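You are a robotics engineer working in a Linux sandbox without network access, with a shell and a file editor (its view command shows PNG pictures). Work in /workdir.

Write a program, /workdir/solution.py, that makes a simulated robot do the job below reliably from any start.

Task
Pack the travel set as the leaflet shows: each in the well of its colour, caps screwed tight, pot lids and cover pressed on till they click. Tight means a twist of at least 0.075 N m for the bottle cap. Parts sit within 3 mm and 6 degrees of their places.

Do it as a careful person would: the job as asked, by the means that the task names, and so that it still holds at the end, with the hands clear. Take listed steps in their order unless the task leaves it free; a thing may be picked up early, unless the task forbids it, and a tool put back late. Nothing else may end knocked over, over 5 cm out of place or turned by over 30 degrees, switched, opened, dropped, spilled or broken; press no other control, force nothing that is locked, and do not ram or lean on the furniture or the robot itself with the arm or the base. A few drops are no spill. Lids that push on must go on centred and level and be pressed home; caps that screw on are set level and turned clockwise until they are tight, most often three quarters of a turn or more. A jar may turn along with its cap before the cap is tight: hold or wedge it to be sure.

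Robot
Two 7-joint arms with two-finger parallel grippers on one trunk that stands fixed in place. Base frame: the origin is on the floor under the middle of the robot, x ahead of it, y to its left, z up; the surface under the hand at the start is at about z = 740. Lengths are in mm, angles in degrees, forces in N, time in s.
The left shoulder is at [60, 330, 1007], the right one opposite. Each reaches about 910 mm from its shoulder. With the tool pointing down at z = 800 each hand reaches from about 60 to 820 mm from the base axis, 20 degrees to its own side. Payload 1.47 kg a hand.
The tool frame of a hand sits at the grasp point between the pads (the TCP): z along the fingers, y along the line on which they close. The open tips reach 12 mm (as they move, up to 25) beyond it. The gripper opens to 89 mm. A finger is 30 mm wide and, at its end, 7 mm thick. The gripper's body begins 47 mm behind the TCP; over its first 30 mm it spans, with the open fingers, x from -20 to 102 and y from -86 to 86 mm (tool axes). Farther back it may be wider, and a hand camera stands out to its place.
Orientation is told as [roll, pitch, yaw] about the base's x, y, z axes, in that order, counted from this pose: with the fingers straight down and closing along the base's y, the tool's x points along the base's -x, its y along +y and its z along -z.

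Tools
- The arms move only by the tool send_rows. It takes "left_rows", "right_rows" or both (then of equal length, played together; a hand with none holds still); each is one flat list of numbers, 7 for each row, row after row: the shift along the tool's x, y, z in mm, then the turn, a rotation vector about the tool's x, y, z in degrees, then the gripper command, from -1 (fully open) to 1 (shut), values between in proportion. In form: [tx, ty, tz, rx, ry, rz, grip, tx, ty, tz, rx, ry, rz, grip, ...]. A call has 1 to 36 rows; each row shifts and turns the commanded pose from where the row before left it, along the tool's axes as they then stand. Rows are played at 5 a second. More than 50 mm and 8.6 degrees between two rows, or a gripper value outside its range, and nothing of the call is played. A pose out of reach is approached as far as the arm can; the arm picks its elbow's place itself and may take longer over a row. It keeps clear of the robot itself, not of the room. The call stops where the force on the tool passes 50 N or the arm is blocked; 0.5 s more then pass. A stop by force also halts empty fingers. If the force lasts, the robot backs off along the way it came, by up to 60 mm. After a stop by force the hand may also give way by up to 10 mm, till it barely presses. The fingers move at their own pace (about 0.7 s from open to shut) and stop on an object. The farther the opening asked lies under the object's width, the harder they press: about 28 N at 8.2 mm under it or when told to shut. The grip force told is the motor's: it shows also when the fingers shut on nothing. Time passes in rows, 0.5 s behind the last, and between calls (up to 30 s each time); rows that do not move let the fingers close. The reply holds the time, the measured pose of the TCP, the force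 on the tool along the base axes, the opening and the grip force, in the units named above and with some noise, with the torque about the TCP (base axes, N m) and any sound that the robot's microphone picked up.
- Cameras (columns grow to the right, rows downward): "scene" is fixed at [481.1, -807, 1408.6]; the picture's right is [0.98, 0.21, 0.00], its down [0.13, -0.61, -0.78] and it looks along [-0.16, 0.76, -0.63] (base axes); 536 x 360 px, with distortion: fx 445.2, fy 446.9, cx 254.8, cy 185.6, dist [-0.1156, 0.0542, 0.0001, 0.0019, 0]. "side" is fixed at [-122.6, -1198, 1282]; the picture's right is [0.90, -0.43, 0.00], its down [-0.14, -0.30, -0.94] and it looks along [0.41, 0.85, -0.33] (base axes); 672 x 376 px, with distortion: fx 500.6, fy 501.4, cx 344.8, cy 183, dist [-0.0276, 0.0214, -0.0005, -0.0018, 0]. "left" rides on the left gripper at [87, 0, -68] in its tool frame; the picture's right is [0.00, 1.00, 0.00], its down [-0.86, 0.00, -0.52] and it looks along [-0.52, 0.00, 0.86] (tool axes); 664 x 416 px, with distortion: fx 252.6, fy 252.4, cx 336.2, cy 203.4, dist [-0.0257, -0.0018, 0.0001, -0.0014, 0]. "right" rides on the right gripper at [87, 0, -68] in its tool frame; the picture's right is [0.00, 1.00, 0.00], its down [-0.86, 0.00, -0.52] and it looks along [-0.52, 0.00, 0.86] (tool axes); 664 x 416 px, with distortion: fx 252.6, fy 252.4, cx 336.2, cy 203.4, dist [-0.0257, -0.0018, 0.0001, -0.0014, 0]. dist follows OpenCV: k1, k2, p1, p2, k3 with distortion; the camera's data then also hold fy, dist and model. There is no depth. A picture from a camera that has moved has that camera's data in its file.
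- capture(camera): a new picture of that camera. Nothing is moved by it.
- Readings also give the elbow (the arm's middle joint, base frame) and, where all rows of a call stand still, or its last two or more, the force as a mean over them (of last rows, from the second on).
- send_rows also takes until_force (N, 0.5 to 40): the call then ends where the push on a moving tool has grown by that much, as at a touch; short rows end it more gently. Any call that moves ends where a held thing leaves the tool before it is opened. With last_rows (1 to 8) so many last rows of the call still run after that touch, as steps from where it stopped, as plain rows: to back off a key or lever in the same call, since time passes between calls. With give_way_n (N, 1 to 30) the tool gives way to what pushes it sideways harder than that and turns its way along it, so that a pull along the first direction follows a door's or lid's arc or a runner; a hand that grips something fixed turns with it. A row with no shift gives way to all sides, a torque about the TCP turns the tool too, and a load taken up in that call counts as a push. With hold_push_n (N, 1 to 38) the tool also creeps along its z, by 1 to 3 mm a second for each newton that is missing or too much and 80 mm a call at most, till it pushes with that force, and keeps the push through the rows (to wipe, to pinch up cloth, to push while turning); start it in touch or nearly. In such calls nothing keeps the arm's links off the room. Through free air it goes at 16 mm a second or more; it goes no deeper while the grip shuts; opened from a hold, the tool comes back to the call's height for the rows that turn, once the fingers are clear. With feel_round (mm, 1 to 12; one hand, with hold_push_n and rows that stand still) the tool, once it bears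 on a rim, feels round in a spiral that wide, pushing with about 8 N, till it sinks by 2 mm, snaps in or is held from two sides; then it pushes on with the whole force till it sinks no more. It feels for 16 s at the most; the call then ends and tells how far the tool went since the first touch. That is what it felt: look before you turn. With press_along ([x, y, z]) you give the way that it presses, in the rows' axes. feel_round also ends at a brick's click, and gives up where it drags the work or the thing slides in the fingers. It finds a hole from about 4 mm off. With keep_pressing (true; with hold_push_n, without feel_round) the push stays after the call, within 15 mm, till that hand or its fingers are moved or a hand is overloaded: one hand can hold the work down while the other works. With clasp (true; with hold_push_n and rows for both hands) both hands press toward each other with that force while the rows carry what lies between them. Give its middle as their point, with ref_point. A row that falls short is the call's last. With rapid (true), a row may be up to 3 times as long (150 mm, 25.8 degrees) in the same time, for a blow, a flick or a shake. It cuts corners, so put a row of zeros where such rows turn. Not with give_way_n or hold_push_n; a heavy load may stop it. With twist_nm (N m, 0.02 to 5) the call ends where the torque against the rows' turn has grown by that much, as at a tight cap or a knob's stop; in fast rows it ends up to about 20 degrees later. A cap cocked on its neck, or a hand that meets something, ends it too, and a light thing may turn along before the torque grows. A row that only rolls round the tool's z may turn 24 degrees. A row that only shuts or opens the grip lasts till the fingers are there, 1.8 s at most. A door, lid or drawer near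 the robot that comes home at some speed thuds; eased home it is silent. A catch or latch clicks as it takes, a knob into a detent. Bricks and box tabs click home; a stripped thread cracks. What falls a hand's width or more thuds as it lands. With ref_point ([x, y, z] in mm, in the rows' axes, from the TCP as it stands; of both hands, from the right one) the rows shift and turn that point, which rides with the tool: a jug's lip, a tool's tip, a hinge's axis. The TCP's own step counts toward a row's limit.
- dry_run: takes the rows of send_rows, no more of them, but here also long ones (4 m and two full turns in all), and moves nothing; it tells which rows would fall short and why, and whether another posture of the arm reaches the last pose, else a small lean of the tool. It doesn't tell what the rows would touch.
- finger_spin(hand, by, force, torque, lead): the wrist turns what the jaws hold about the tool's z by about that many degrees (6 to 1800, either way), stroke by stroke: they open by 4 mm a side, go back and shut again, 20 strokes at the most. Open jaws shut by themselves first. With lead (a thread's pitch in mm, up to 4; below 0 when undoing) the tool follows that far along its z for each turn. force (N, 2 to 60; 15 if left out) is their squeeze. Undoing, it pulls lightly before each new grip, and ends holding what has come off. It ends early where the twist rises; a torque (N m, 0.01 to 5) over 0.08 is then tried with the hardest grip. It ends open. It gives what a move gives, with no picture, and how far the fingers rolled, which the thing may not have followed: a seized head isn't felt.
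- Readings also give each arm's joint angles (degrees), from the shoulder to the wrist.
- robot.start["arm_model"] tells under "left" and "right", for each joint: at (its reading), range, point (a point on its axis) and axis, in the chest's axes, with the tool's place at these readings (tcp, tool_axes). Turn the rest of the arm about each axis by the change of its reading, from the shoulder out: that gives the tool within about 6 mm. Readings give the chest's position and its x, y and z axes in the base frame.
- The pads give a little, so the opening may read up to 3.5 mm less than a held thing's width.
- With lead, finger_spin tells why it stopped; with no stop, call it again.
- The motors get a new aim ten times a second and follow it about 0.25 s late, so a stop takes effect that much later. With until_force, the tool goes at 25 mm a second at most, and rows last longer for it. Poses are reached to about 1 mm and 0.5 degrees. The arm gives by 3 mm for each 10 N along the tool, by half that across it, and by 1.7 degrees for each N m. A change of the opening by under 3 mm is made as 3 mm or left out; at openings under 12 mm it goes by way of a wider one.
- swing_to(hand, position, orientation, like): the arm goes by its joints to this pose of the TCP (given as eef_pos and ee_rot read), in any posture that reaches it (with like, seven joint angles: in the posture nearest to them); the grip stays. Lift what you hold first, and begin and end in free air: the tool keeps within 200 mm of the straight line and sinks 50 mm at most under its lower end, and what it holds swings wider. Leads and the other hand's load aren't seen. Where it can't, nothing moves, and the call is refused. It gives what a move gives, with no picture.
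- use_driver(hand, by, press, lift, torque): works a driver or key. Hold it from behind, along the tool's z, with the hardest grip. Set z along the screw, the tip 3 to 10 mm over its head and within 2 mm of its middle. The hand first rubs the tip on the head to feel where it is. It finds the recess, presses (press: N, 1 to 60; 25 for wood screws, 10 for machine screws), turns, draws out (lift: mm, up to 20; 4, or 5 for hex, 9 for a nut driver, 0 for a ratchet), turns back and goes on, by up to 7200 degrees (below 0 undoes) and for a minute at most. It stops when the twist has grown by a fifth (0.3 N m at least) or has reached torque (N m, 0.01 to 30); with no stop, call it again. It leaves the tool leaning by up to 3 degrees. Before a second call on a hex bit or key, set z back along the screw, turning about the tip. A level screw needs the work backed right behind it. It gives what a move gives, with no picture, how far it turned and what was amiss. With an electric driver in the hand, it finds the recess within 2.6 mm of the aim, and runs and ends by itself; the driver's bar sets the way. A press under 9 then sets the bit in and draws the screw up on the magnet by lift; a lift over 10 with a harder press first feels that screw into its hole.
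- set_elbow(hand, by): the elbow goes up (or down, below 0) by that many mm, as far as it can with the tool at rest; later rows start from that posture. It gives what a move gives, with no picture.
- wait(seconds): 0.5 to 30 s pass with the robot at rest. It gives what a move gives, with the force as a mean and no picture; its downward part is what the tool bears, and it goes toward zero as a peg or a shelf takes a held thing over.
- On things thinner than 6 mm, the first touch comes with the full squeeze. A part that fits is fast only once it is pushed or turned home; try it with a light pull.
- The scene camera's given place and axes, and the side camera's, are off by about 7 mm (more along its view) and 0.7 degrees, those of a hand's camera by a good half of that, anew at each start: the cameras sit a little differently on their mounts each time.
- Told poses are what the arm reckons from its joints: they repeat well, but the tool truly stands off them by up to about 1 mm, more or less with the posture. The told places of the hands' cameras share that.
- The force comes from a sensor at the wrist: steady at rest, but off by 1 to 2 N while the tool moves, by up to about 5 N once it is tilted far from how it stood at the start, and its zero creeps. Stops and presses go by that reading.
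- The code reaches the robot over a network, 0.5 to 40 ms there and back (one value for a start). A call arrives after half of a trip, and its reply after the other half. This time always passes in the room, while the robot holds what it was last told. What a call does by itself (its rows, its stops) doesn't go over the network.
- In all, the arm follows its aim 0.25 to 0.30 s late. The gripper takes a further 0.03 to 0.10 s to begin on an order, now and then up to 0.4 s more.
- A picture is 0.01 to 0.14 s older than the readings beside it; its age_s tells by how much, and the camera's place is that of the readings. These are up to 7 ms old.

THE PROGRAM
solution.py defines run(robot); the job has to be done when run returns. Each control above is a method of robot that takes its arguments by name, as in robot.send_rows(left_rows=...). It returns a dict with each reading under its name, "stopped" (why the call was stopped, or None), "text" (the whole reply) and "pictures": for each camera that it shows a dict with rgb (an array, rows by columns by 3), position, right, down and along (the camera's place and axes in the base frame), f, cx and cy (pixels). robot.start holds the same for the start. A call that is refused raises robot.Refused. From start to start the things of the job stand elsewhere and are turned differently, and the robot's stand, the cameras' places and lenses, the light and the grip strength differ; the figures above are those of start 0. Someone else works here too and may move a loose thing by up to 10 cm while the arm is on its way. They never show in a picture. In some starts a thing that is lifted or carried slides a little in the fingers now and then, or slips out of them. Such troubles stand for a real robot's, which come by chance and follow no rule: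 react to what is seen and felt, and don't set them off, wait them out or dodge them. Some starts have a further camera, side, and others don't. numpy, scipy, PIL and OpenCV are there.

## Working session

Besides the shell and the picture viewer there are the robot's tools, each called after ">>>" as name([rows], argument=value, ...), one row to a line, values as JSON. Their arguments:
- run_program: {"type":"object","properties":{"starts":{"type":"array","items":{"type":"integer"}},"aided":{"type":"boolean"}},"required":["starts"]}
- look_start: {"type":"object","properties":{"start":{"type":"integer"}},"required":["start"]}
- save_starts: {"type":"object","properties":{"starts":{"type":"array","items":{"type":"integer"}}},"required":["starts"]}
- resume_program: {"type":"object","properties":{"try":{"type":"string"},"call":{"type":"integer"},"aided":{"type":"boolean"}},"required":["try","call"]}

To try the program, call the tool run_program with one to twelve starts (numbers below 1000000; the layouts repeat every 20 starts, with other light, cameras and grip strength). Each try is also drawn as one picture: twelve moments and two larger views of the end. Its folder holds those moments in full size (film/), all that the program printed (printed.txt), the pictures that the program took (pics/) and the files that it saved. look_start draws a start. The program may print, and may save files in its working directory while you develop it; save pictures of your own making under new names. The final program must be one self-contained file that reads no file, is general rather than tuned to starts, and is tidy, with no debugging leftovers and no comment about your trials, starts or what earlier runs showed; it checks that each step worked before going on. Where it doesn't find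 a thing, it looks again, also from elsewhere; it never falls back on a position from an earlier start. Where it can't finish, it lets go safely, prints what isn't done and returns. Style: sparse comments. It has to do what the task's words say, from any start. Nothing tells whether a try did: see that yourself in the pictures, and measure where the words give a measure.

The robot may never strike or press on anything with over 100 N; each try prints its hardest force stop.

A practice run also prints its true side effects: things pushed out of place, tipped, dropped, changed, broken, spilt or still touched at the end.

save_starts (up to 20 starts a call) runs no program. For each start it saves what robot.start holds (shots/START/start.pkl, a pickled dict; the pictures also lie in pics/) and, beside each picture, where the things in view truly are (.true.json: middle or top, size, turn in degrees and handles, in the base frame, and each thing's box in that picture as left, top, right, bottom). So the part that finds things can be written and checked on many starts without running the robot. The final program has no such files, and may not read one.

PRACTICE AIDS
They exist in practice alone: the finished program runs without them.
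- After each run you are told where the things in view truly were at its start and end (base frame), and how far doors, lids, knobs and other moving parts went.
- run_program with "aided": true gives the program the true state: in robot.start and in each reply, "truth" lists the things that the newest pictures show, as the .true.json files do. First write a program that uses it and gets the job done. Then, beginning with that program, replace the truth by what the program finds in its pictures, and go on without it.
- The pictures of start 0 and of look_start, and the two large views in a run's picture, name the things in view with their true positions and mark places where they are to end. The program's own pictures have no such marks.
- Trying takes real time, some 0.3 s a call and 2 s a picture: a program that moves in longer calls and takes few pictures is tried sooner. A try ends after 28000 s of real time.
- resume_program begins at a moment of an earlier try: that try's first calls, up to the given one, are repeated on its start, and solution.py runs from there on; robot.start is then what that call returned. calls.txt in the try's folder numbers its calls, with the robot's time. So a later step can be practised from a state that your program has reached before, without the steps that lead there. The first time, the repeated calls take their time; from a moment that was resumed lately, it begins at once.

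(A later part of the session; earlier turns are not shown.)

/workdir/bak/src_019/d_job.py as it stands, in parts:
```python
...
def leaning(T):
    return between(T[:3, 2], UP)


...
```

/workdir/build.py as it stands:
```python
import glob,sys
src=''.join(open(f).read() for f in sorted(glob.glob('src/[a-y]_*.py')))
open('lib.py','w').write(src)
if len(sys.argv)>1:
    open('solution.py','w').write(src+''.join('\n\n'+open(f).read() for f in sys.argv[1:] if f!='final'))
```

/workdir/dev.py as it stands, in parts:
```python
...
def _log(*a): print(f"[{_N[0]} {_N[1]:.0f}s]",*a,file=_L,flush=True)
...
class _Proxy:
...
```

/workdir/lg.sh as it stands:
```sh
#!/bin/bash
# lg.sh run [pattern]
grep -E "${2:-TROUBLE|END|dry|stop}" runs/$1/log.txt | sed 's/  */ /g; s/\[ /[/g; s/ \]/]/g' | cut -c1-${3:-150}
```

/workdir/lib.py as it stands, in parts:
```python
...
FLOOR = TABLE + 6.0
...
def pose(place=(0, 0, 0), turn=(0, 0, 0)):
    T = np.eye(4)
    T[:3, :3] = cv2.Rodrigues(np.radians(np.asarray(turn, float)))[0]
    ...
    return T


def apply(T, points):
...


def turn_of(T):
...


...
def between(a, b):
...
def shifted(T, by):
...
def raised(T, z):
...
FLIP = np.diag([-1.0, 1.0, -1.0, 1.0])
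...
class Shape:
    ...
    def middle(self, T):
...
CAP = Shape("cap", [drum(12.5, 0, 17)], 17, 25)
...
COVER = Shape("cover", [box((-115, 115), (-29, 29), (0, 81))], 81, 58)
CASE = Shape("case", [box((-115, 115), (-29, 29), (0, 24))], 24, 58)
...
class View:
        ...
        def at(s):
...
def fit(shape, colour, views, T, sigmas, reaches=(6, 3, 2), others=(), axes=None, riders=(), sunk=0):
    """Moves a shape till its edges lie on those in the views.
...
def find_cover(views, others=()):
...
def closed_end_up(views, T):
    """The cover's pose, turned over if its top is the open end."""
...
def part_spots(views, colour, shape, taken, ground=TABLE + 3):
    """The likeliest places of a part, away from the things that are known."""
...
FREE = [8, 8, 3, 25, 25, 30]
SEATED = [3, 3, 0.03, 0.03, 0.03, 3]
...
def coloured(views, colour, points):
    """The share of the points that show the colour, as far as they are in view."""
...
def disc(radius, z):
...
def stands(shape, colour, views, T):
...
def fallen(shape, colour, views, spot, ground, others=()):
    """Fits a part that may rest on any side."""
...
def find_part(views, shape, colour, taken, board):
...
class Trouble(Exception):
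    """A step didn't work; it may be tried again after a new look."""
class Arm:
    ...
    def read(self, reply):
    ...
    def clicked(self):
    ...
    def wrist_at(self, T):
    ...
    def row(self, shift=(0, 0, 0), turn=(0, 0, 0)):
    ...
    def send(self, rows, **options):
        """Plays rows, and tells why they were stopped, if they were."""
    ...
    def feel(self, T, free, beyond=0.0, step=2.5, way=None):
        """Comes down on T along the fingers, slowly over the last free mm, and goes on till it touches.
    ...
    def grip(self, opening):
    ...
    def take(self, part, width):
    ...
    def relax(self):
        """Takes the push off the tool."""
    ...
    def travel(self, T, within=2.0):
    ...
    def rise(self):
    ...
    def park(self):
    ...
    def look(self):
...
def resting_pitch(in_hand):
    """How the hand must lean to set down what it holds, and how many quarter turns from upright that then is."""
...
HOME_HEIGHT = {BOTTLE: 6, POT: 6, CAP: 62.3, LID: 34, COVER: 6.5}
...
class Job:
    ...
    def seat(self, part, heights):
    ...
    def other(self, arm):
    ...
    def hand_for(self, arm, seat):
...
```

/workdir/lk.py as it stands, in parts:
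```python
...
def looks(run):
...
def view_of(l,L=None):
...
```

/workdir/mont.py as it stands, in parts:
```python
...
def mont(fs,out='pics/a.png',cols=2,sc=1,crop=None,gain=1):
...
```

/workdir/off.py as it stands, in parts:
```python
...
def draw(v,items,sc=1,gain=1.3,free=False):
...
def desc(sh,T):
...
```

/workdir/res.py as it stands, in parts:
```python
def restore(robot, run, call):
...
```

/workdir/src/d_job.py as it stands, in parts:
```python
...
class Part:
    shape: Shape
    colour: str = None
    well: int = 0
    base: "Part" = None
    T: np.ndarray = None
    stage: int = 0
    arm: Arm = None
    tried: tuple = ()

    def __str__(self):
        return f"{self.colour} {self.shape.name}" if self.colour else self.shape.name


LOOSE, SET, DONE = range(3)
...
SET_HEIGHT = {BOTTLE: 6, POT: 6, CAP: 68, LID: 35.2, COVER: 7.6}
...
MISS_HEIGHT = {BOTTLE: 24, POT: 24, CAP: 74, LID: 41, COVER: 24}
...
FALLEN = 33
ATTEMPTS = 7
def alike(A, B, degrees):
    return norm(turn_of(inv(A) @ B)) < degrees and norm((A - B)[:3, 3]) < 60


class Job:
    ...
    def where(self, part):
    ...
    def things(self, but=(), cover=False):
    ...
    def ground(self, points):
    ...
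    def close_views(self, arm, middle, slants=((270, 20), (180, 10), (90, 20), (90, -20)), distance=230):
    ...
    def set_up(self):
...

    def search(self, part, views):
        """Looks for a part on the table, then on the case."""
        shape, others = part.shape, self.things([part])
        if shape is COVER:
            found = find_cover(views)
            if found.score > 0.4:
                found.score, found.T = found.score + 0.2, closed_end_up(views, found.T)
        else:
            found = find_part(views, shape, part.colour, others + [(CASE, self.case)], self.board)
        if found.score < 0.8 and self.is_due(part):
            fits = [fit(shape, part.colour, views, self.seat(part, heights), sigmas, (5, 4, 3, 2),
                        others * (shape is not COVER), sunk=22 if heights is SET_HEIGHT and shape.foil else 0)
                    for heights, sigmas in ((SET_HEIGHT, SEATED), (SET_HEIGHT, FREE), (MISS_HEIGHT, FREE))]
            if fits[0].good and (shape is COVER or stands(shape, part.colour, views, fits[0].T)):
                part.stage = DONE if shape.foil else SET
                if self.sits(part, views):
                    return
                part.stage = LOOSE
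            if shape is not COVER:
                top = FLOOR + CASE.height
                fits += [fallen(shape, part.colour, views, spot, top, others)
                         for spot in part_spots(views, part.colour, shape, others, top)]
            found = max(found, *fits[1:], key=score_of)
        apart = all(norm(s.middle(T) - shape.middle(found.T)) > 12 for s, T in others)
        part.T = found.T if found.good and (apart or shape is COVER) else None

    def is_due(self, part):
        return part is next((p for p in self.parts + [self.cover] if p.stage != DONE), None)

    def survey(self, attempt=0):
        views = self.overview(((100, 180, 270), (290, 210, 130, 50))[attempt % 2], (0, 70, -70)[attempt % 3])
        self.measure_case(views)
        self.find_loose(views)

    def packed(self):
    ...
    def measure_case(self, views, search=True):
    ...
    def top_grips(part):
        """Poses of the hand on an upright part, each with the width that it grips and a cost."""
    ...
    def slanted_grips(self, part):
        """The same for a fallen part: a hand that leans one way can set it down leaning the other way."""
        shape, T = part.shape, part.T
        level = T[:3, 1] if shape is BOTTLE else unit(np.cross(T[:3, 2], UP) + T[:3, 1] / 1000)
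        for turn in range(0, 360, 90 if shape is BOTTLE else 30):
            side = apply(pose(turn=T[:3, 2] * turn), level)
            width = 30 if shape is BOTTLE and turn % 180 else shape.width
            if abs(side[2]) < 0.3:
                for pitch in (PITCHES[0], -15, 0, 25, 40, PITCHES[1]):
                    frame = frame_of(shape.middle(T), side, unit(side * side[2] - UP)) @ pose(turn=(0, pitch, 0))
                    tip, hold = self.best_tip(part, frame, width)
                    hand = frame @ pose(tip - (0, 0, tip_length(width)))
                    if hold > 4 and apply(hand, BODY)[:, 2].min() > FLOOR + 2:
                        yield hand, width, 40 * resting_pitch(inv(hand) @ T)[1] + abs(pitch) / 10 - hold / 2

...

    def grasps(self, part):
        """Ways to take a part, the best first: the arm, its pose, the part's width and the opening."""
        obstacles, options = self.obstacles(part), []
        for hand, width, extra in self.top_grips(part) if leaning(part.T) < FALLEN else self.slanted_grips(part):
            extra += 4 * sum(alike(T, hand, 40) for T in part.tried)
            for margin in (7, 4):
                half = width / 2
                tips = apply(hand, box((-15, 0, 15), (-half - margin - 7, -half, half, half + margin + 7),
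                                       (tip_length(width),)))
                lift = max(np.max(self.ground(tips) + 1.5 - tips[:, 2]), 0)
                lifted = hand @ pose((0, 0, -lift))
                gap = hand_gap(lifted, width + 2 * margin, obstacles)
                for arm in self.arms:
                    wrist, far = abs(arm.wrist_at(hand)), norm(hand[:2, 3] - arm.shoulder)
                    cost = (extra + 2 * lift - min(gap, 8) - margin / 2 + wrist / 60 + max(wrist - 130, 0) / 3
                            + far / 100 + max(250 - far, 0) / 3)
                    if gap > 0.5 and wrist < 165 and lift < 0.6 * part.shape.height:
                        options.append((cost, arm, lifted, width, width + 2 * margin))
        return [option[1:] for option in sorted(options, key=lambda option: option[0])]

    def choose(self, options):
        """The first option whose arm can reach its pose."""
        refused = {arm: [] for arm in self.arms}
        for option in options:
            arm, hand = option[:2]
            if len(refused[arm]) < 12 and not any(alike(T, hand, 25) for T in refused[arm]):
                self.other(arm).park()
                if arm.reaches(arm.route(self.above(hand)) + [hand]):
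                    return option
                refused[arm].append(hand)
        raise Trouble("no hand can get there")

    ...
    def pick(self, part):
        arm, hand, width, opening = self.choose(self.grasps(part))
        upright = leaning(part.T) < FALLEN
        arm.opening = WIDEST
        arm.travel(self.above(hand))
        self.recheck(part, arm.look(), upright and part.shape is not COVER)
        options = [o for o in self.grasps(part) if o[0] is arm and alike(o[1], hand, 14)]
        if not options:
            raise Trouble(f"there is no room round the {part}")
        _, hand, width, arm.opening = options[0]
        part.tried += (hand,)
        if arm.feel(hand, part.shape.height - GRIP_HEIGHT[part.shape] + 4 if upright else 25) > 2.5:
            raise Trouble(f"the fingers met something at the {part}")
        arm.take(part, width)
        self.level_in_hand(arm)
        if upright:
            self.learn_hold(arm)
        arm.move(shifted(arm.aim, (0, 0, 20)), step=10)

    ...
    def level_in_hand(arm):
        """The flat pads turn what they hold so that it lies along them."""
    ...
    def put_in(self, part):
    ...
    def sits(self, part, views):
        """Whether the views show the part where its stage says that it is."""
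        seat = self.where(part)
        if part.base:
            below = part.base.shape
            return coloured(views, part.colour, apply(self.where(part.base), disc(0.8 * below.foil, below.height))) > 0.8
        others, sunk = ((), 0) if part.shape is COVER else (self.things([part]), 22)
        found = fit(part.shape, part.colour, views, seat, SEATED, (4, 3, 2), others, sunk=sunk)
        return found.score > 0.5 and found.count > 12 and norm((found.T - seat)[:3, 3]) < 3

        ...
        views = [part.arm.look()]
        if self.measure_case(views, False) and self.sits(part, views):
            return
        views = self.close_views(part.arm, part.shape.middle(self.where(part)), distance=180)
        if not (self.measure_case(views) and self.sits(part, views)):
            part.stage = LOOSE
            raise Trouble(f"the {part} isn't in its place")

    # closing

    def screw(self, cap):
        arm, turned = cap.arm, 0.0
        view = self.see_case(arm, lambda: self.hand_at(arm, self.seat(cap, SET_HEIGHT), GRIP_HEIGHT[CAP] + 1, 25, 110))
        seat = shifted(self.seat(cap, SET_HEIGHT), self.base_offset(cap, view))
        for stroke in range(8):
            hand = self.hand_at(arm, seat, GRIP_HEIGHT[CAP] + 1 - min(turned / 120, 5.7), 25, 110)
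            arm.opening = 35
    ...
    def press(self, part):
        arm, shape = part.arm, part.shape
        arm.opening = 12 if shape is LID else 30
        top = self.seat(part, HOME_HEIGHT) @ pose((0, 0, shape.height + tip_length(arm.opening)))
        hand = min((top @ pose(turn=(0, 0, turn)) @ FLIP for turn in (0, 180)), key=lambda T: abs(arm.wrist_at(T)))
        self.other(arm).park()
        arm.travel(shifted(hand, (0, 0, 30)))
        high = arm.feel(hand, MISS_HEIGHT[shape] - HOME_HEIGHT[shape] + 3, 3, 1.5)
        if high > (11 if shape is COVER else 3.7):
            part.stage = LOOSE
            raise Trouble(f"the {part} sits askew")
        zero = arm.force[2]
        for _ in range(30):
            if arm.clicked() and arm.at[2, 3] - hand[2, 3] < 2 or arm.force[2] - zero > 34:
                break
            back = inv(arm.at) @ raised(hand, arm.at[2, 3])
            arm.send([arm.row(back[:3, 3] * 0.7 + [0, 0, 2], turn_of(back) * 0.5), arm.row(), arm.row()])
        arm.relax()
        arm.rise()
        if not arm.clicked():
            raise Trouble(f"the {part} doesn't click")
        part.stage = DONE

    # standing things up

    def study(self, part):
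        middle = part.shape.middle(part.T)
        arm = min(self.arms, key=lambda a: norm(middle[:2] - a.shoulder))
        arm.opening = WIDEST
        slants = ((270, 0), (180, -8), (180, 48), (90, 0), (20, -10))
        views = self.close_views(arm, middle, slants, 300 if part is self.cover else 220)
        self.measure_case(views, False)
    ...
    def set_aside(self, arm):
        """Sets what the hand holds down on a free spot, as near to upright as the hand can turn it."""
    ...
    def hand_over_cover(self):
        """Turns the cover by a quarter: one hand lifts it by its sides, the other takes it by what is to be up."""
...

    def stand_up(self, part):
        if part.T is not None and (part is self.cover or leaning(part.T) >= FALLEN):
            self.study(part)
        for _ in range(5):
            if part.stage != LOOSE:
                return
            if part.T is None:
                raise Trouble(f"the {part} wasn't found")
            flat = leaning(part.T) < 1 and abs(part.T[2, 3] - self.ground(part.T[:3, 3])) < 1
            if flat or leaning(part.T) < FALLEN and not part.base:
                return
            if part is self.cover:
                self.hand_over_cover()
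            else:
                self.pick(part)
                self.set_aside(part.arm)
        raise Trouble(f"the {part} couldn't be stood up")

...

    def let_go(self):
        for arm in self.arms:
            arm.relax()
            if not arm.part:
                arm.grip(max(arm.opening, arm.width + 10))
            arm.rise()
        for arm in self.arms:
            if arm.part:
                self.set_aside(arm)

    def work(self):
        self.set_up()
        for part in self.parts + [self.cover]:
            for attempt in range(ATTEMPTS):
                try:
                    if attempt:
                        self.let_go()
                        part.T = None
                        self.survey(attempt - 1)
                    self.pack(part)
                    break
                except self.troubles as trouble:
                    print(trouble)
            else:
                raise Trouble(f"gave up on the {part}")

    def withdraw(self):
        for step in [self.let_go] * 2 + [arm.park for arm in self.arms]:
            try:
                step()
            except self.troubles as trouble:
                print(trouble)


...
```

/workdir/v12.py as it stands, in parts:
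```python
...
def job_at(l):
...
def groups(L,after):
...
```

```bash
cd /workdir && cat > v13.py <<'EOF'
from v12 import *
L=looks('027_start21'); Ls=[l for l in L if 531<=l['call']<=543]; print(len(Ls))
J=job_at(Ls[-1]); T=J.seat(J.cover,HOME_HEIGHT)
mont([draw(view_of(l),[(COVER,T)]) for l in Ls[1:5]],cols=2,sc=1)
EOF
python v13.py; ./lg.sh 027_start36 "." 170 | awk '/PACK cover/{f=1} f' | head -24; ./lg.sh 027_start30 "." 170 | awk '/PACK green cap/{f=1} f' | head -22 | grep -v "measure_case"; ./lg.sh 027_start38 "." 260 | grep -E "found green cap|^\[(184|186|232|23[3-9]|24[0-9]) " | head
```

```text
5
[459 682s] PACK cover
[475 703s] fit measure_case case 5 [406.9 -55. 758.] y-93.5 t0.0 d [0.5 -0.7 0.] [0. -0. -0.] s0.89 n912
[475 703s] fit measure_case case 5 [406.9 -55. 758.] y-93.5 t0.0 d [0.5 -0.7 0.] [0. -0. -0.] s0.89 n914
[475 703s] found cover stage 0 [491.2 -65.9 785.] y-90.2 t0.2 true [491.0, -66.0, 786.0] t0
[479 707s] fit recheck cover 1 [491.4 -66.6 785.] y-90.1 t0.2 d [0.2 -0.7 -0.] [0. -0. 0.1] s0.90 n180
[484 714s] feel pick right [491.2 -33.7 822.3] left 0.6 off [0.2 -0.] [0.6 0.1 0.]
[485 716s] take cover right w58.0 yaw -90 pitch 0 j7 -36.8 [-32.2 0. 37.2]
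[486 716s] TRUE held cover off [-0.1 -0.8 -2.] tilt 0 est 0
[486 716s] fit learn_hold cover 1 [490.8 -66.2 785.] y-90.2 t0.3 d [-0.3 0. 0.] [0. 0. -0.] s0.77 n79
[489 719s] TRUE held cover off [1.4 0.1 4.6] tilt 4 est 0
[489 719s] fit measure_case case 1 [406.9 -54.3 758.] y-93.6 t0.0 d [0. 0.7 -0.] [0. 0. -0.1] s0.83 n282
[489 719s] fit measure_case case 1 [406.9 -54.4 758.] y-93.5 t0.0 d [-0. 0.6 -0.] [0. 0. -0.] s0.81 n276
[489 719s] HOLD cover slid 0.4 s0.73>0.36
[495 732s] feel put_in right [409.1 -22.3 859.6] left 28.2 off [-0.1 0.2] [0.1 -0.5 0.5]
[495 732s] TROUBLE something is in the way of the cover
[505 747s] feel set_aside right [288.9 -31.6 837.3] left 13.8 off [0.1 -0.5] [0.6 -0.2 -1.1]
[510 754s] TRUE new case cover [289.0, -63.0, 786.0] tilt 0
[522 767s] fit measure_case case 5 [406.2 -54.9 758.] y-93.5 t0.0 d [-0.7 -0.6 0.] [0. 0. 0.] s0.94 n830
[522 767s] fit measure_case case 5 [406.2 -54.9 758.] y-93.5 t0.0 d [-0.7 -0.6 0.] [0. 0. 0.] s0.94 n832
[522 767s] found cover stage 0 [289.2 -62.8 785.4] y-89.8 t0.2 true [289.0, -63.0, 786.0] t0
[542 790s] fit measure_case case 6 [406.9 -54.6 758.] y-93.4 t0.0 d [0.6 0.3 -0.] [0. -0. 0.1] s0.82 n798
[542 790s] fit measure_case case 6 [406.9 -54.6 758.] y-93.4 t0.0 d [0.6 0.3 -0.] [0. -0. 0.1] s0.82 n795
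[542 790s] found cover stage 0 [289.2 -62.4 785.9] y-89.8 t0.2 true [289.0, -63.0, 786.0] t0
[542 790s] PACK cover
[250 398s] PACK green cap
[253 401s] fit recheck green cap 1 [335.1 -142.2 752.2] y-13.5 t22.3 d [-0.3 0.3 -0.] [-0. 0. 3.6] s1.00 n40
[258 411s] feel pick right [322.9 -144.3 783.3] left 12.1 off [0.3 0.5] [-0.4 -0.6 1.7]
[258 411s] TROUBLE the fingers met something at the green cap
[268 425s] TRUE new bottle cap [316.0, -164.0, 748.0] tilt 0
[283 440s] found green cap stage 0 [315.6 -165.5 748.5] y-19.5 t0.0 true [316.0, -164.0, 748.0] t0
[283 440s] found cover stage 0 [594.7 -46.1 786.1] y-86.7 t0.1 true [595.0, -46.0, 786.0] t0
[283 440s] PACK green cap
[287 446s] fit recheck green cap 1 [316.3 -165.2 748.5] y-22.6 t0.0 d [0.7 0.3 -0.] [-0. 0. -3.] s1.00 n45
[292 455s] feel pick right [316.5 -165.4 769.7] left -0.2 off [0.3 0.1] [-0.6 0. -0.1]
[293 456s] take green cap right w24.8 yaw 157 pitch -0 j7 58.2 [-0.2 0. 21.]
[294 456s] TRUE held green cap off [-0.4 -0.2 -0.5] tilt 0 est 0
[294 456s] fit learn_hold green cap 1 [315.8 -165.2 748.5] y157.3 t0.3 d [-0.5 0. -0.] [-0. -0. 0.] s0.78 n32
[297 462s] TRUE held green cap off [1.1 0.3 0.1] tilt 0 est 0
[297 462s] HOLD green cap slid 0.2 s0.80>0.89
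[297 462s] fit base_offset green bottle 1 [514.2 -139.2 786.] y-87.7 t0.0 d [0.1 0. -0.] [0. -0. -0.5] s0.97 n76
[302 468s] feel put_in right [515. -138.5 843.7] left 0.2 off [-0. 0.8] [-0.1 -0.1 0.6]
[46 59s] found green cap stage 0 [258.1 -55.9 754.5] y4.4 t0.0 true [258.0, -56.0, 754.0] t0
[184 289s] dry right pick (row 4: joint 4 at its end (1 is at the shoulder); short by 8.0 mm and 1.0 degrees; another posture of the arm reaches the last pose)
[186 293s] dry left pick (row 7: the arm would meet the other arm; short by 42.0 mm and 0.0 degrees; no clear posture reaches the last pose from here; it does with the tool turned by [-13.0, 
[232 325s] dry right pick (row 7: joint 2, 4 at its end (1 is at the shoulder); short by 7.0 mm and 3.0 degrees; another posture of the arm reaches the last pose)
[236 333s] fit recheck blue cap 1 [229.5 -122.5 752.6] y-72.3 t25.2 d [-0.3 -1.7 -0.] [-0. -0. -1.8] s0.90 n43
[241 342s] feel pick left [226.5 -130.1 772.5] left 0.1 off [-1.1 -0.5] [0. -0.3 -0.5]
[242 342s] take blue cap left w24.8 yaw 63 pitch -25 j7 -13.0 [0.5 -0. 22.]
[243 342s] TRUE held blue cap off [-0.3 -0. 0.8] tilt 15 est 25
[243 342s] fit learn_hold blue cap 1 [229.6 -122.7 752.5] y62.7 t25.1 d [0.1 -0. 0.] [0. 0. 0.] s0.51 n18
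```

View /workdir/pics/a.png

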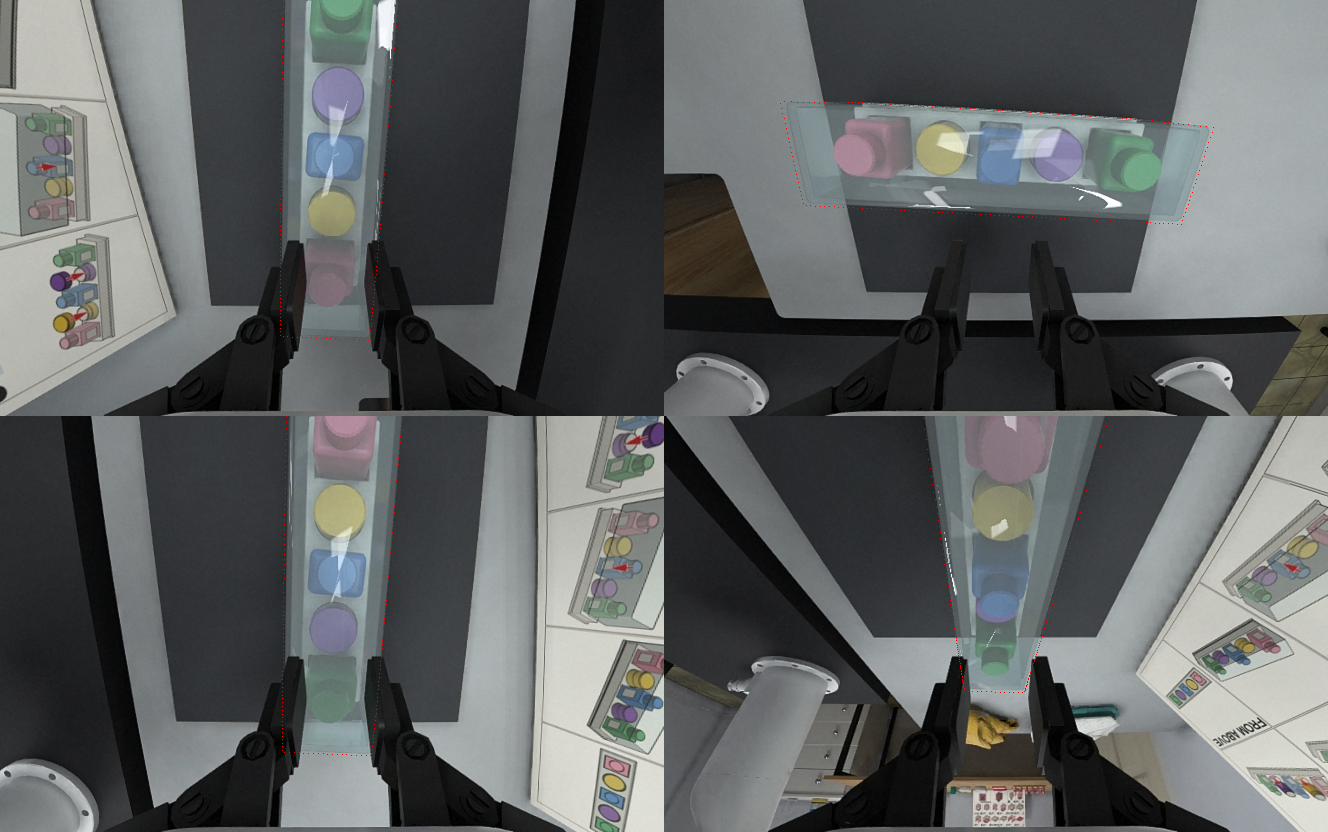

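```bash
cd /workdir && cat runs/027*/log.txt | grep "fit sits" | grep -v cover | sed -E 's/.* (bottle|pot) ([0-9]) .*s([0-9.]+) n([0-9]+)/\1 \2 \3 \4/' | sort -k3,3n | head -8; cat runs/027*/log.txt | grep "fit recheck" | sed -E 's/.* (bottle|pot|cap|lid|cover) ([0-9]) .*s([0-9.]+) n([0-9]+)/\1 \2 \3 \4/' | sort -k3,3n | head -8;  cat runs/027*/log.txt | grep "fit recheck" | sed -E 's/.* (bottle|pot|cap|lid|cover) ([0-9]) .*s([0-9.]+) n([0-9]+)/\1 \2 \3 \4/' | sort -k4,4n | head -5; cat runs/027*/log.txt | grep "HOLD" | sed -E 's/.*HOLD ([a-z]+ )?([a-z]+) slid/\2/' | sort -k2,2nr | head -14 | tr '\n' ';'; echo; cat runs/027*/log.txt | grep "feel press" | sed -E 's/.* ([0-9.]+) *\] left ([-0-9.]+).*/\1 \2/' | tr '\n' ';'
```

```text
pot 1 0.53 24
pot 1 0.55 23
pot 1 0.64 29
pot 1 0.65 31
pot 1 0.66 31
bottle 1 0.71 60
pot 1 0.71 32
pot 1 0.72 34
cover 1 0.68 123
cover 1 0.69 117
cover 1 0.76 147
cover 1 0.76 148
bottle 1 0.81 90
cover 1 0.81 168
cap 1 0.90 43
cover 1 0.90 180
cap 1 1.00 34
cap 1 0.97 38
cap 1 0.97 39
cap 1 1.00 39
cap 1 1.00 40
bottle 4.5 s0.85>0.56;lid 3.6 s0.86>0.50;bottle 3.1 s0.67>0.50;bottle 3.1 s0.82>0.22;bottle 1.0 s0.81>0.67;bottle 1.0 s0.82>0.29;lid 1.0 s0.82>0.93;pot 1.0 s0.95>0.68;bottle 0.9 s0.72>0.86;bottle 0.9 s0.76>0.98;bottle 0.9 s0.95>0.93;cover 0.9 s0.48>0.46;bottle 0.8 s0.92>0.92;cap 0.8 s0.90>0.74;
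818.7 1.8;818.6 1.7;858.2 0.0;818.1 1.2;818.4 1.5;858.2 0.0;857.2 -1.0;857. -1.2;818.5 1.6;818.3 1.4;858. -0.2;818.3 1.4;818.6 1.7;858.3 0.1;817.5 0.6;817.9 1.0;857.6 -0.6;818.4 1.5;818.4 1.5;858.2 0.0;818.9 2.0;818.9 2.0;858.2 0.0;818.4 1.5;818.5 1.6;858. -0.2;818.4 1.5;818.5 1.6;858.3 0.1;818.5 1.6;818.4 1.5;858.2 0.0;818.7 1.8;818.6 1.7;858.4 0.2;818.5 1.6;818.6 1.7;858.1 -0.1;
```

```bash
cd /workdir && python - <<'EOF'
p='src/d_job.py'; s=open(p).read()
def rep(a,b,new):
    global s
    i=s.index(a); j=s.index(b,i); s=s[:i]+new+s[j:]
s=s.replace("    tried: tuple = ()\n","    tried: tuple = ()\n    askew: bool = False\n")
rep("    def search(self, part, views):","    def is_due(",'''    def search(self, part, views):
        """Looks for a part on the table, then on the case."""
        if part is self.cover:
            return self.search_cover(views)
        shape, others = part.shape, self.things([part])
        found = find_part(views, shape, part.colour, others + [(CASE, self.case)], self.board)
        if found.score < 0.8 and self.is_due(part):
            fits = [fit(shape, part.colour, views, self.seat(part, heights), sigmas, (5, 4, 3, 2), others,
                        sunk=22 if heights is SET_HEIGHT and shape.foil else 0)
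                    for heights, sigmas in ((SET_HEIGHT, SEATED), (SET_HEIGHT, FREE), (MISS_HEIGHT, FREE))]
            if fits[0].good and stands(shape, part.colour, views, fits[0].T) and not part.askew:
                part.stage = DONE if shape.foil else SET
                if self.sits(part, views):
                    return
                part.stage = LOOSE
            top = FLOOR + CASE.height
            fits += [fallen(shape, part.colour, views, spot, top, others)
                     for spot in part_spots(views, part.colour, shape, others, top)]
            found = max(found, *fits[1:], key=score_of)
        apart = all(norm(s.middle(T) - shape.middle(found.T)) > 12 for s, T in others)
        part.T = found.T if found.good and apart else None

    def search_cover(self, views):
        cover, found = self.cover, find_cover(views)
        if self.is_due(cover):
            seat = self.seat(cover, SET_HEIGHT)
            fits = [fit(COVER, None, views, shifted(seat, (0, 0, z)), FREE, (8, 5, 3, 2)) for z in (0, 18, 50)]
            found = max(found, *fits, key=score_of)
            on_seat = norm(COVER.middle(found.T) - COVER.middle(seat)) < 10 and leaning(found.T) < 4
            if found.score > 0.4 and on_seat and not cover.askew:
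                cover.stage = SET
        cover.T = closed_end_up(views, found.T) if found.score > 0.4 else None

''')
rep("    def grasps(self, part):","            for margin in (7, 4):",'''    def grasps(self, part):
        """Ways to take a part, the best first: the arm, its pose, the part's width and the opening."""
        obstacles, options, tilt = self.obstacles(part), [], leaning(part.T)
        grips = list(self.top_grips(part)) if tilt < FALLEN else []
        if tilt > 5 and part is not self.cover:
            grips += self.slanted_grips(part)
        for hand, width, extra in grips:
            extra += 4 * sum(alike(T, hand, 40) for T in part.tried)
''')
s=s.replace("yield hand, width, 40 * resting_pitch(inv(hand) @ T)[1] + abs(pitch) / 10 - hold / 2","yield hand, width, 20 + 40 * resting_pitch(inv(hand) @ T)[1] + abs(pitch) / 10 - hold / 2")
s=s.replace("wrist, far = abs(arm.wrist_at(hand)), norm(hand[:2, 3] - arm.shoulder)","wrist, far = abs(arm.wrist_at(hand)), norm(apply(hand, (0, 0, -200))[:2] - arm.shoulder)")
s=s.replace("+ far / 100 + max(250 - far, 0) / 3)","+ far / 100 + max(260 - far, 0) / 3)")
s=s.replace('''    return norm(turn_of(inv(A) @ B)) < degrees and norm((A - B)[:3, 3]) < 60
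''','''    return (norm(turn_of(inv(A) @ B)) < degrees and between(A[:3, 2], B[:3, 2]) < degrees / 2
            and norm((A - B)[:3, 3]) < 60)
''')
s=s.replace("len(refused[arm]) < 12","len(refused[arm]) < 20")
s=s.replace("        arm.take(part, width)\n        self.level_in_hand(arm)\n","        arm.take(part, width)\n        part.askew = False\n        self.level_in_hand(arm)\n")
rep("        seat = self.where(part)\n        if part.base:","    # closing",'''        seat = self.where(part.base or part)
        if part.base:
            below = part.base.shape
            return coloured(views, part.colour, apply(seat, disc(0.8 * below.foil, below.height))) > 0.8
        found = fit(part.shape, part.colour, views, seat, SEATED, (4, 3, 2), self.things([part]), sunk=22)
        return found.score > 0.5 and found.count > 12 and norm((found.T - seat)[:3, 3]) < 3

    def confirm(self, part):
        """Looks whether the part is in its place. The clear cover is left to touch and ear."""
        def shown(views, search):
            return self.measure_case(views, search) and (part is self.cover or self.sits(part, views))

        if shown([part.arm.look()], False):
            return
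        views = self.close_views(part.arm, part.shape.middle(self.where(part)), distance=180)
        if not shown(views, True) and part is not self.cover:
            part.stage = LOOSE
            raise Trouble(f"the {part} isn't in its place")

''')
rep("        high = arm.feel(hand, MISS_HEIGHT[shape] - HOME_HEIGHT[shape] + 3, 3, 1.5)","    # standing things up",'''        high = arm.feel(hand, MISS_HEIGHT[shape] - HOME_HEIGHT[shape] + 3, 3, 1.5)
        zero = arm.force[2]
        for _ in range(30 if -2.5 < high < (11 if shape is COVER else 3.7) else 0):
            if arm.clicked() and arm.at[2, 3] - hand[2, 3] < 2 or arm.force[2] - zero > 34:
                break
            back = inv(arm.at) @ raised(hand, arm.at[2, 3])
            arm.send([arm.row(back[:3, 3] * 0.7 + [0, 0, 2], turn_of(back) * 0.5), arm.row(), arm.row()])
        part.askew = not arm.clicked()
        part.stage = LOOSE if part.askew else DONE
        arm.relax()
        arm.rise()
        if part.askew:
            raise Trouble(f"the {part} didn't click")

''')
rep("    def stand_up(self, part):","    def let_go(self):",'''    def fetch(self, part):
        """Takes a loose part up; one that doesn't come to sit square in the fingers is first stood on the board."""
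        if part.T is not None and (part is self.cover or leaning(part.T) >= FALLEN):
            self.study(part)
        for _ in range(5):
            if part.stage != LOOSE:
                return
            if part.T is None:
                raise Trouble(f"the {part} wasn't found")
            tilt = leaning(part.T)
            if part is self.cover and tilt >= FALLEN:
                self.hand_over_cover()
                continue
            flat = tilt < 1 and abs(part.T[2, 3] - self.ground(part.T[:3, 3])) < 2
            self.pick(part)
            if tilt < FALLEN and leaning(FLIP @ part.arm.in_hand) < 3 and (flat or not part.base):
                return
            self.set_aside(part.arm)
        raise Trouble(f"the {part} couldn't be stood up")

    # the whole

    def pack(self, part):
        if part.stage == LOOSE:
            self.fetch(part)
        if part.stage == LOOSE:
            self.put_in(part)
            self.confirm(part)
        if part.stage == SET:
            (self.screw if part.shape is CAP else self.press)(part)
            if part is not self.cover:
                self.confirm(part)

''')
open(p,'w').write(s)
EOF
python build.py; cat > v13.py <<'EOF'
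from v12 import *
def one2(Ls):
    vs=[view_of(l) for l in Ls]; J=job_at(Ls[-1]); p=J.cover; p.stage=0; J.search(p,vs); tr=[t for l in Ls for t in l['truth'] if t['name'].endswith('cover')]
    return f"{Ls[0]['call']} {len(vs)} stage {p.stage} {None if p.T is None else desc(COVER,p.T)} true {tr[-1]['centre'] if tr else None}"
if __name__=='__main__':
  for run,a,n in (('027_start21',477,7),('027_start22',520,8),('027_start38',558,5)):
    with Pool(2) as p:
        for r in p.map(one2,groups(looks(run),a)[:n]): print(run,r)
EOF
python v13.py
```

```text
027_start21 480 5 stage 0 [490.8 -64.7 785.4] yaw -90.0 tilt 0.2 true [491.0, -64.0, 786.0]
027_start21 534 4 stage 1 [398.3 -63.7 790. ] yaw -92.8 tilt 0.6 true [398.0, -64.0, 792.0]
027_start21 552 7 stage 1 [398.  -63.6 790.2] yaw -92.8 tilt 0.3 true [398.0, -64.0, 792.0]
027_start21 574 2 stage 1 [398.1 -63.9 790.2] yaw -92.8 tilt 0.2 true [398.0, -64.0, 792.0]
027_start21 580 1 stage 1 [398.5 -63.7 790. ] yaw -92.9 tilt 0.4 true [398.0, -64.0, 792.0]
027_start21 583 1 stage 1 [397.7 -64.4 789.5] yaw -93.0 tilt 2.1 true [398.0, -64.0, 792.0]
027_start21 592 8 stage 1 [398.2 -63.5 790.3] yaw -92.7 tilt 0.6 true [398.0, -64.0, 792.0]
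027_start22 529 4 stage 0 [289.6  36.6 785.4] yaw -90.3 tilt 0.1 true [290.0, 36.0, 786.0]
027_start22 565 4 stage 1 [396.2  40.5 790.1] yaw -88.9 tilt 1.2 true [396.0, 39.0, 793.0]
027_start22 583 6 stage 1 [395.5  39.6 788.6] yaw -94.9 tilt 179.9 true [396.0, 39.0, 793.0]
027_start22 602 1 stage 1 [395.9  38.8 789.6] yaw -89.0 tilt 0.7 true [396.0, 39.0, 793.0]
027_start22 605 2 stage 1 [395.2  39.9 791. ] yaw -89.0 tilt 0.2 true [396.0, 39.0, 793.0]
027_start22 611 1 stage 1 [394.   40.3 790.5] yaw -88.9 tilt 2.1 true [396.0, 39.0, 793.0]
027_start22 614 1 stage 1 [395.7  40.1 789.9] yaw -89.2 tilt 3.1 true [396.0, 39.0, 793.0]
027_start22 654 4 stage 1 [396.8  40.7 789.7] yaw -88.7 tilt 1.2 true [396.0, 40.0, 792.0]
027_start38 560 1 stage 0 [491.1  35.2 786.1] yaw -90.3 tilt 0.0 true [491.0, 35.0, 786.0]
027_start38 563 2 stage 0 [490.9  35.1 785.1] yaw -90.0 tilt 0.1 true [491.0, 35.0, 786.0]
027_start38 569 1 stage 0 [491.4  34.8 786. ] yaw -90.2 tilt 0.0 true [491.0, 35.0, 786.0]
027_start38 572 1 stage 0 [492.2  35.4 784.7] yaw -90.1 tilt 0.0 true [491.0, 35.0, 786.0]
027_start38 612 4 stage 1 [404.2  38.3 790.3] yaw -85.3 tilt 0.2 true [404.0, 38.0, 792.0]
```

```bash
cd /workdir && python - <<'EOF'
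p='src/d_job.py'; s=open(p).read()
def rep(a,b,new):
    global s
    i=s.index(a); j=s.index(b,i); s=s[:i]+new+s[j:]
rep("    def search_cover(self, views):","    def is_due(",'''    def search_cover(self, views):
        cover, found = self.cover, find_cover(views)
        seat = self.seat(cover, SET_HEIGHT)
        if self.is_due(cover):
            fits = [fit(COVER, None, views, shifted(seat, (0, 0, z)), FREE, (8, 5, 3, 2)) for z in (0, 18, 50)]
            found = max(found, *fits, key=score_of)
        off_seat = norm(COVER.middle(found.T) - COVER.middle(seat))
        if found.score < 0.4:
            cover.T = None
        elif off_seat > 30:
            cover.T = closed_end_up(views, found.T)
        else:
            cover.T = found.T
            if off_seat < 10 and leaning(found.T) < 4 and not cover.askew:
                cover.stage = SET

''')
rep("    def work(self):","    def withdraw(self):",'''    def complete(self, part):
        for attempt in range(ATTEMPTS):
            try:
                if attempt:
                    self.let_go()
                    part.T = None
                    self.survey(attempt - 1)
                return self.pack(part)
            except self.troubles as trouble:
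                print(trouble)
        raise Trouble(f"gave up on the {part}")

    def work(self):
        self.set_up()
        for part in self.parts + [self.cover]:
            self.complete(part)

''')
open(p,'w').write(s)
EOF
for r in 027_start20 027_start39 026_start3 023_start3; do n=$(grep "slipped" runs/$r/log.txt | head -1 | sed -E 's/\[([0-9]+) .*/\1/'); echo "$r $n"; awk -v n=$n '$1>=n-4 && $1<=n' runs/$r/calls_full.txt | sed -E 's/ j\[[^]]*\]//; s/ M\[[^]]*\]//' | cut -c1-230; ./lg.sh $r "TRUE new|found" 120 | awk -v n=$n '{split($1,a,"["); if (a[2]>n && c++<2) print}'; done; ./lg.sh 027_start29 "PACK"
```

```text
027_start20 122
118 send_rows left feel<w<pick [344.6, 100.1, 769.2] [-0.3, 0.0, 134.1] F[0.3, 0.3, -0.2] w39.3 f0.0  
119 send_rows left grip<take<w [343.5, 99.8, 769.4] [-0.3, 0.0, 134.1] F[-0.1, 0.0, 0.1] w24.8 f27.9  
120 capture left _lk<learn_hold<pick 
121 send_rows left move<pick<pack [343.9, 99.3, 789.8] [-0.3, 0.0, 134.1] F[0.1, -0.1, -0.3] w24.8 f27.7  
122 send_rows left move<travel<see_case [409.4, -30.6, 875.7] [0.1, -0.1, 89.2] F[-0.2, 0.0, -0.1] w12.4 f25.2  
[131 182s] TRUE new bottle cap [375.0, 8.0, 757.0] tilt 166
[146 196s] found pink cap stage 0 [371.9 7.2 758.5] y109.2 t90.0 true [375.0, 8.0, 757.0] t166
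027_start39 56
52 send_rows right feel<w<pick [357.2, -352.4, 794.6] [0.0, 0.0, 174.2] F[0.0, 0.0, 0.1] w52.0 f0.0  
53 send_rows right grip<take<w [357.2, -352.5, 794.7] [0.0, 0.0, 174.1] F[0.0, 0.0, 0.0] w38.0 f26.8  
54 capture right _lk<learn_hold<pick 
55 send_rows right move<pick<pack [358.3, -352.5, 815.6] [0.0, 0.0, 174.2] F[0.1, 0.0, -0.7] w38.0 f28.3  
56 send_rows right move<travel<see_case [391.7, -237.2, 900.3] [0.4, -0.3, -151.6] F[0.1, -0.3, 0.1] w0.0 f20.9 stopped in row 7 (right hand): the held thing left the tool; the commanded pose is now the measured one ['heard: thud'
[65 91s] TRUE new travel bottle [377.0, -294.0, 774.0] tilt 0
[80 106s] found pink bottle stage 0 [376.7 -293.7 774.] y12.0 t0.0 true [377.0, -294.0, 774.0] t0
026_start3 1077
1073 send_rows right feel<w<pick [546.5, -16.0, 823.3] [0.2, -0.2, -95.4] F[0.3, 0.6, 0.1] w72.0 f0.0  
1074 send_rows right grip<take<w [546.5, -16.2, 823.3] [0.2, -0.2, -95.4] F[0.2, 0.4, 0.2] w57.9 f27.5  
1075 capture right _lk<learn_hold<pick 
1076 send_rows right move<pick<pack [546.0, -16.2, 843.0] [0.2, -0.2, -95.4] F[0.3, 0.7, -0.8] w57.9 f28.2  
1077 send_rows right move<travel<see_case [491.9, -10.5, 924.0] [0.1, 0.1, -93.3] F[0.5, 0.6, 0.0] w0.0 f22.7 stopped in row 4 (right hand): the held thing left the tool; the commanded pose is now the measured one 
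[1086 1547s] TRUE new case cover [536.0, -52.0, 786.0] tilt 0
[1101 1562s] found cover stage 0 [536.9 -51.9 785.8] y-92.4 t0.1 true [536.0, -52.0, 786.0] t0
023_start3 104
100 send_rows left feel<w<pick [372.9, 77.8, 800.8] [-0.3, 0.0, 174.9] F[0.5, 0.3, 0.3] w44.1 f0.0  
101 send_rows left grip<take<w [373.0, 77.9, 800.9] [-0.3, 0.0, 174.9] F[0.7, 0.3, 0.3] w30.3 f26.8  
102 capture left _lk<learn_hold<pick 
103 send_rows left move<pick<pack [372.5, 78.1, 821.1] [-0.3, 0.0, 174.9] F[0.2, 0.3, -0.5] w30.3 f28.0  
104 send_rows left move<travel<see_case [428.0, 57.9, 900.1] [0.0, -0.1, 174.8] F[0.3, 0.0, -0.1] w0.0 f22.9 stopped in row 4 (left hand): the held thing left the tool; the commanded pose is now the measured one 
[113 153s] TRUE new travel bottle [399.0, 114.0, 761.0] tilt 90
[134 173s] found pink bottle None
[46 55s] PACK pink bottle
[68 96s] PACK blue bottle
[89 127s] PACK green bottle
[112 162s] PACK pink cap
[177 274s] PACK blue cap
[245 389s] PACK green cap
[317 501s] PACK yellow pot
[340 534s] PACK purple pot
[362 568s] PACK yellow lid
[403 620s] PACK purple lid
[447 679s] PACK cover
```

```bash
cd /workdir && ./lg.sh 027_start20 "." 170 | awk '/slipped/{f=1} f' | grep -v measure_case | head -36; cat > t13.py <<'EOF'
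SCEN=[((0,0,0),0),((12,0,0),0),((30,10,0),0),((-45,0,0),0),((0,30,0),0),((5,0,0),15)]
class _Ok(Exception): pass
def run(robot):
    robot=_Proxy(robot); J=restore(robot,'027_start29',447); c=J.cover
    press=J.press
    def stop(part): raise _Ok()
    for off,yaw in SCEN:
        _log('SCENARIO',off,yaw)
        J.fetch(c); arm=c.arm
        hand=J.hand_for(arm,J.seat(c,SET_HEIGHT)@pose(turn=(0,0,yaw))); J.other(arm).park()
        arm.travel(shifted(hand,off)); arm.part=None; arm.grip(arm.width+10); arm.send([arm.row()]*4)
        pack=J.pack; first=[1]
        def pk(part):
            if first: first.clear(); raise Trouble('TEST DROP')
            return pack(part)
        J.pack=pk; J.press=stop if (off,yaw)!=SCEN[-1] else press
        try: J.complete(c)
        except _Ok: _log('SET OK'); c.stage=LOOSE; c.askew=True; c.T=J.seat(c,SET_HEIGHT)
        except Trouble as t: _log('FAILED',t); break
        J.pack=pack
    J.withdraw(); _log('END')
EOF
python build.py dev.py res.py t13.py
```

```text
[122 170s] TROUBLE the pink cap slipped out of the fingers
[131 182s] TRUE new bottle cap [375.0, 8.0, 757.0] tilt 166
[146 196s] fit likeliest pink cap 6 [371.8 7.5 758.5] y101.5 t90.0 d [0.8 -0.5 0.] [0. -0. 11.5] s0.81 n73
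[146 196s] fit likeliest pink cap 6 [372.5 7. 758.5] y125.1 t90.0 d [1.5 -1. 0.] [-0. 0. 5.1] s0.81 n72
[146 196s] fit likeliest pink cap 6 [373.1 7.6 758.5] y143.9 t90.0 d [2.1 -0.4 0.] [0. -0. -6.1] s0.79 n71
[146 196s] fit likeliest pink cap 6 [373.1 7.5 758.5] y177.9 t90.0 d [2.1 -0.5 -0.] [0. 0. -2.1] s0.75 n68
[146 196s] fit likeliest pink cap 6 [373.4 7. 758.5] y-159.3 t90.0 d [2.4 -1. 0.] [0. 0. -9.3] s0.73 n65
[146 196s] fit likeliest pink cap 6 [373. 7.1 758.5] y-114.4 t90.0 d [2. -0.9 0.] [-0. -0. 5.6] s0.62 n54
[146 196s] fit likeliest pink cap 6 [372.7 7.5 754.5] y5.7 t0.0 d [1.7 -0.5 0.] [-0. 0. 5.7] s0.84 n76
[146 196s] fit likeliest pink cap 6 [413. 11. 758.5] y90.0 t90.0 d [0. 0. 0.] [0. 0. 0.] s0.00 n0
[146 196s] fit likeliest pink cap 6 [413. 11. 758.5] y120.0 t90.0 d [0. 0. 0.] [0. -0. 0.] s0.00 n0
[146 196s] fit likeliest pink cap 6 [413. 11. 758.5] y150.0 t90.0 d [0. 0. 0.] [0. 0. -0.] s0.00 n0
[146 196s] fit likeliest pink cap 6 [413. 11. 758.5] y180.0 t90.0 d [0. 0. 0.] [0. 0. 0.] s0.00 n0
[146 196s] fit likeliest pink cap 6 [413. 11. 758.5] y-150.0 t90.0 d [0. 0. 0.] [-0. 0. -0.] s0.00 n0
[146 196s] fit likeliest pink cap 6 [413. 11. 758.5] y-120.0 t90.0 d [0. 0. 0.] [0. 0. 0.] s0.00 n0
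[146 196s] fit likeliest pink cap 6 [413. 11. 754.5] y0.0 t0.0 d [0. 0. 0.] [0. 0. 0.] s0.00 n0
[146 196s] fit likeliest pink cap 6 [413. 11. 758.5] y-150.0 t125.0 d [0. 0. 0.] [-0. -0. -0.] s0.00 n0
[146 196s] fit likeliest pink cap 6 [413. 11. 758.5] y-150.0 t90.0 d [0. 0. 0.] [-0. 0. -0.] s0.00 n0
[146 196s] fit likeliest pink cap 6 [413. 11. 758.5] y-150.0 t55.0 d [0. 0. 0.] [0. 0. 0.] s0.00 n0
[146 196s] fit likeliest pink cap 6 [413. 11. 758.5] y-120.0 t125.0 d [0. 0. 0.] [0. -0. 0.] s0.00 n0
[146 196s] fit likeliest pink cap 6 [413. 11. 758.5] y-120.0 t90.0 d [0. 0. 0.] [0. 0. 0.] s0.00 n0
[146 196s] fit likeliest pink cap 6 [413. 11. 758.5] y-120.0 t55.0 d [0. 0. 0.] [-0. -0. 0.] s0.00 n0
[146 196s] fit likeliest pink cap 6 [413. 11. 754.5] y0.0 t145.0 d [0. 0. 0.] [0. 0. 0.] s0.00 n0
[146 196s] fit likeliest pink cap 6 [413. 11. 754.5] y0.0 t180.0 d [0. 0. 0.] [0. 0. 0.] s0.00 n0
[146 196s] fit likeliest pink cap 6 [413. 11. 754.5] y0.0 t145.0 d [0. 0. 0.] [-0. 0. 0.] s0.00 n0
[146 196s] fit likeliest pink cap 6 [668. -97. 752.5] y90.0 t90.0 d [0. 0. 0.] [0. 0. 0.] s0.00 n0
[146 196s] fit likeliest pink cap 6 [668. -97. 752.5] y120.0 t90.0 d [0. 0. 0.] [0. -0. 0.] s0.00 n0
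[146 196s] fit likeliest pink cap 6 [664.5 -96.7 752.5] y-164.6 t90.0 d [-3.5 0.3 0.] [0. 0. 45.4] s0.32 n9
[146 196s] fit likeliest pink cap 6 [664.5 -96.9 752.5] y-161.8 t90.0 d [-3.5 0.1 0.] [0. 0. 18.2] s0.29 n8
[146 196s] fit likeliest pink cap 6 [668. -97. 752.5] y-150.0 t90.0 d [0. 0. 0.] [-0. 0. -0.] s0.00 n0
[146 196s] fit likeliest pink cap 6 [668. -97. 752.5] y-120.0 t90.0 d [0. 0. 0.] [0. 0. 0.] s0.00 n0
[146 196s] fit likeliest pink cap 6 [668. -97. 748.5] y0.0 t0.0 d [0. 0. 0.] [0. 0. 0.] s0.00 n0
[146 196s] fit likeliest pink cap 6 [668. -97. 748.5] y0.0 t145.0 d [0. 0. 0.] [0. 0. 0.] s0.00 n0
[146 196s] fit likeliest pink cap 6 [665.3 -93.4 748.7] y-17.4 t176.8 d [-2.7 3.6 0.2] [3.1 -0.5 6.3] s0.27 n8
[146 196s] fit likeliest pink cap 6 [668. -97. 748.5] y0.0 t145.0 d [0. 0. 0.] [-0. 0. 0.] s0.00 n0
[146 196s] fit likeliest pink cap 6 [667. -96.1 752.] y-102.8 t106.3 d [2.5 0.8 -0.5] [5.6 22.6 37.2] s0.30 n9
```

>>> resume_program(try="027_start29", call=447, aided=true)

```text
start 29: the program ran to its end; ended at 2556 s after 1302 calls; force stops 0; side effects: none; picture: runs/028_start29/film.png
truly, at the start (base frame, mm): travel case middle [466.0, 44.0, 758.0], turned -90.0 degrees; travel bottle middle [373.0, -75.0, 780.0], turned -90.0 degrees; cream pot middle [344.0, 124.0, 763.0], turned 35.0 degrees; travel bottle middle [319.0, -138.0, 780.0], turned -175.0 degrees; cream pot middle [479.0, -172.0, 762.0], turned -176.0 degrees; travel bottle middle [378.0, 19.0, 780.0], turned -48.0 degrees; bottle cap middle [287.0, 178.0, 748.0], turned -89.0 degrees; pot lid middle [310.0, -15.0, 752.0], turned -90.0 degrees; bottle cap middle [311.0, -250.0, 748.0], turned -5.0 degrees; pot lid middle [310.0, 45.0, 752.0],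 turned -90.0 degrees; bottle cap middle [310.0, -75.0, 754.0], turned -90.0 degrees; case cover middle [540.0, -15.0, 786.0], turned -90.0 degrees; black work board middle [428.0, -15.0, 743.0], turned -90.0 degrees; travel leaflet middle [733.0, -72.0, 873.0], turned -84.0 degrees; yellow t-shirt middle [382.0, -502.0, 763.0], its own corners (two of the hem, then the upper outer ends) [[293.0, -522.0, 742.0], [363.0, -581.0, 755.0], [437.0, -590.0, 751.0], [347.0, -401.0, 741.0]], the middle of its top edge [489.0, -535.0, 754.0], 24% lying open
truly, at the end (base frame, mm): travel case middle [447.0, 45.0, 758.0], turned -88.0 degrees; travel bottle middle [443.0, 131.0, 786.0], turned -88.0 degrees; cream pot middle [445.0, 88.0, 769.0], turned -16.0 degrees; travel bottle middle [446.0, 44.0, 786.0], turned -88.0 degrees; cream pot middle [449.0, 2.0, 769.0], turned -103.0 degrees; travel bottle middle [450.0, -41.0, 786.0], turned -89.0 degrees; bottle cap middle [443.0, 131.0, 817.0], turned -139.0 degrees; pot lid middle [445.0, 88.0, 786.0], turned -52.0 degrees; bottle cap middle [446.0, 44.0, 817.0], turned 70.0 degrees; pot lid middle [449.0, 2.0, 786.0], turned -126.0 degrees; bottle cap middle [450.0, -41.0, 817.0], turned -37.0 degrees; case cover middle [447.0, 45.0, 792.0], turned 92.0 degrees; yellow t-shirt middle [382.0, -502.0, 763.0], its own corners (two of the hem, then the upper outer ends) [[293.0, -522.0, 742.0], [363.0, -581.0, 755.0], [437.0, -590.0, 751.0], [347.0, -401.0, 741.0]], the middle of its top edge [489.0, -535.0, 754.0], 24% lying open; folded white t-shirt middle [618.0, -514.0, 770.0], turned -89.0 degrees; folded teal t-shirt middle [624.0, -508.0, 750.0], turned -91.0 degrees
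TEST DROP
the cover slipped out of the fingers
TEST DROP
the cover isn't where it was
TEST DROP
the cover slipped out of the fingers
TEST DROP
something is in the way of the cover
something is in the way of the cover
TEST DROP
the cover slid in the fingers
TEST DROP
the cover isn't where it was
```

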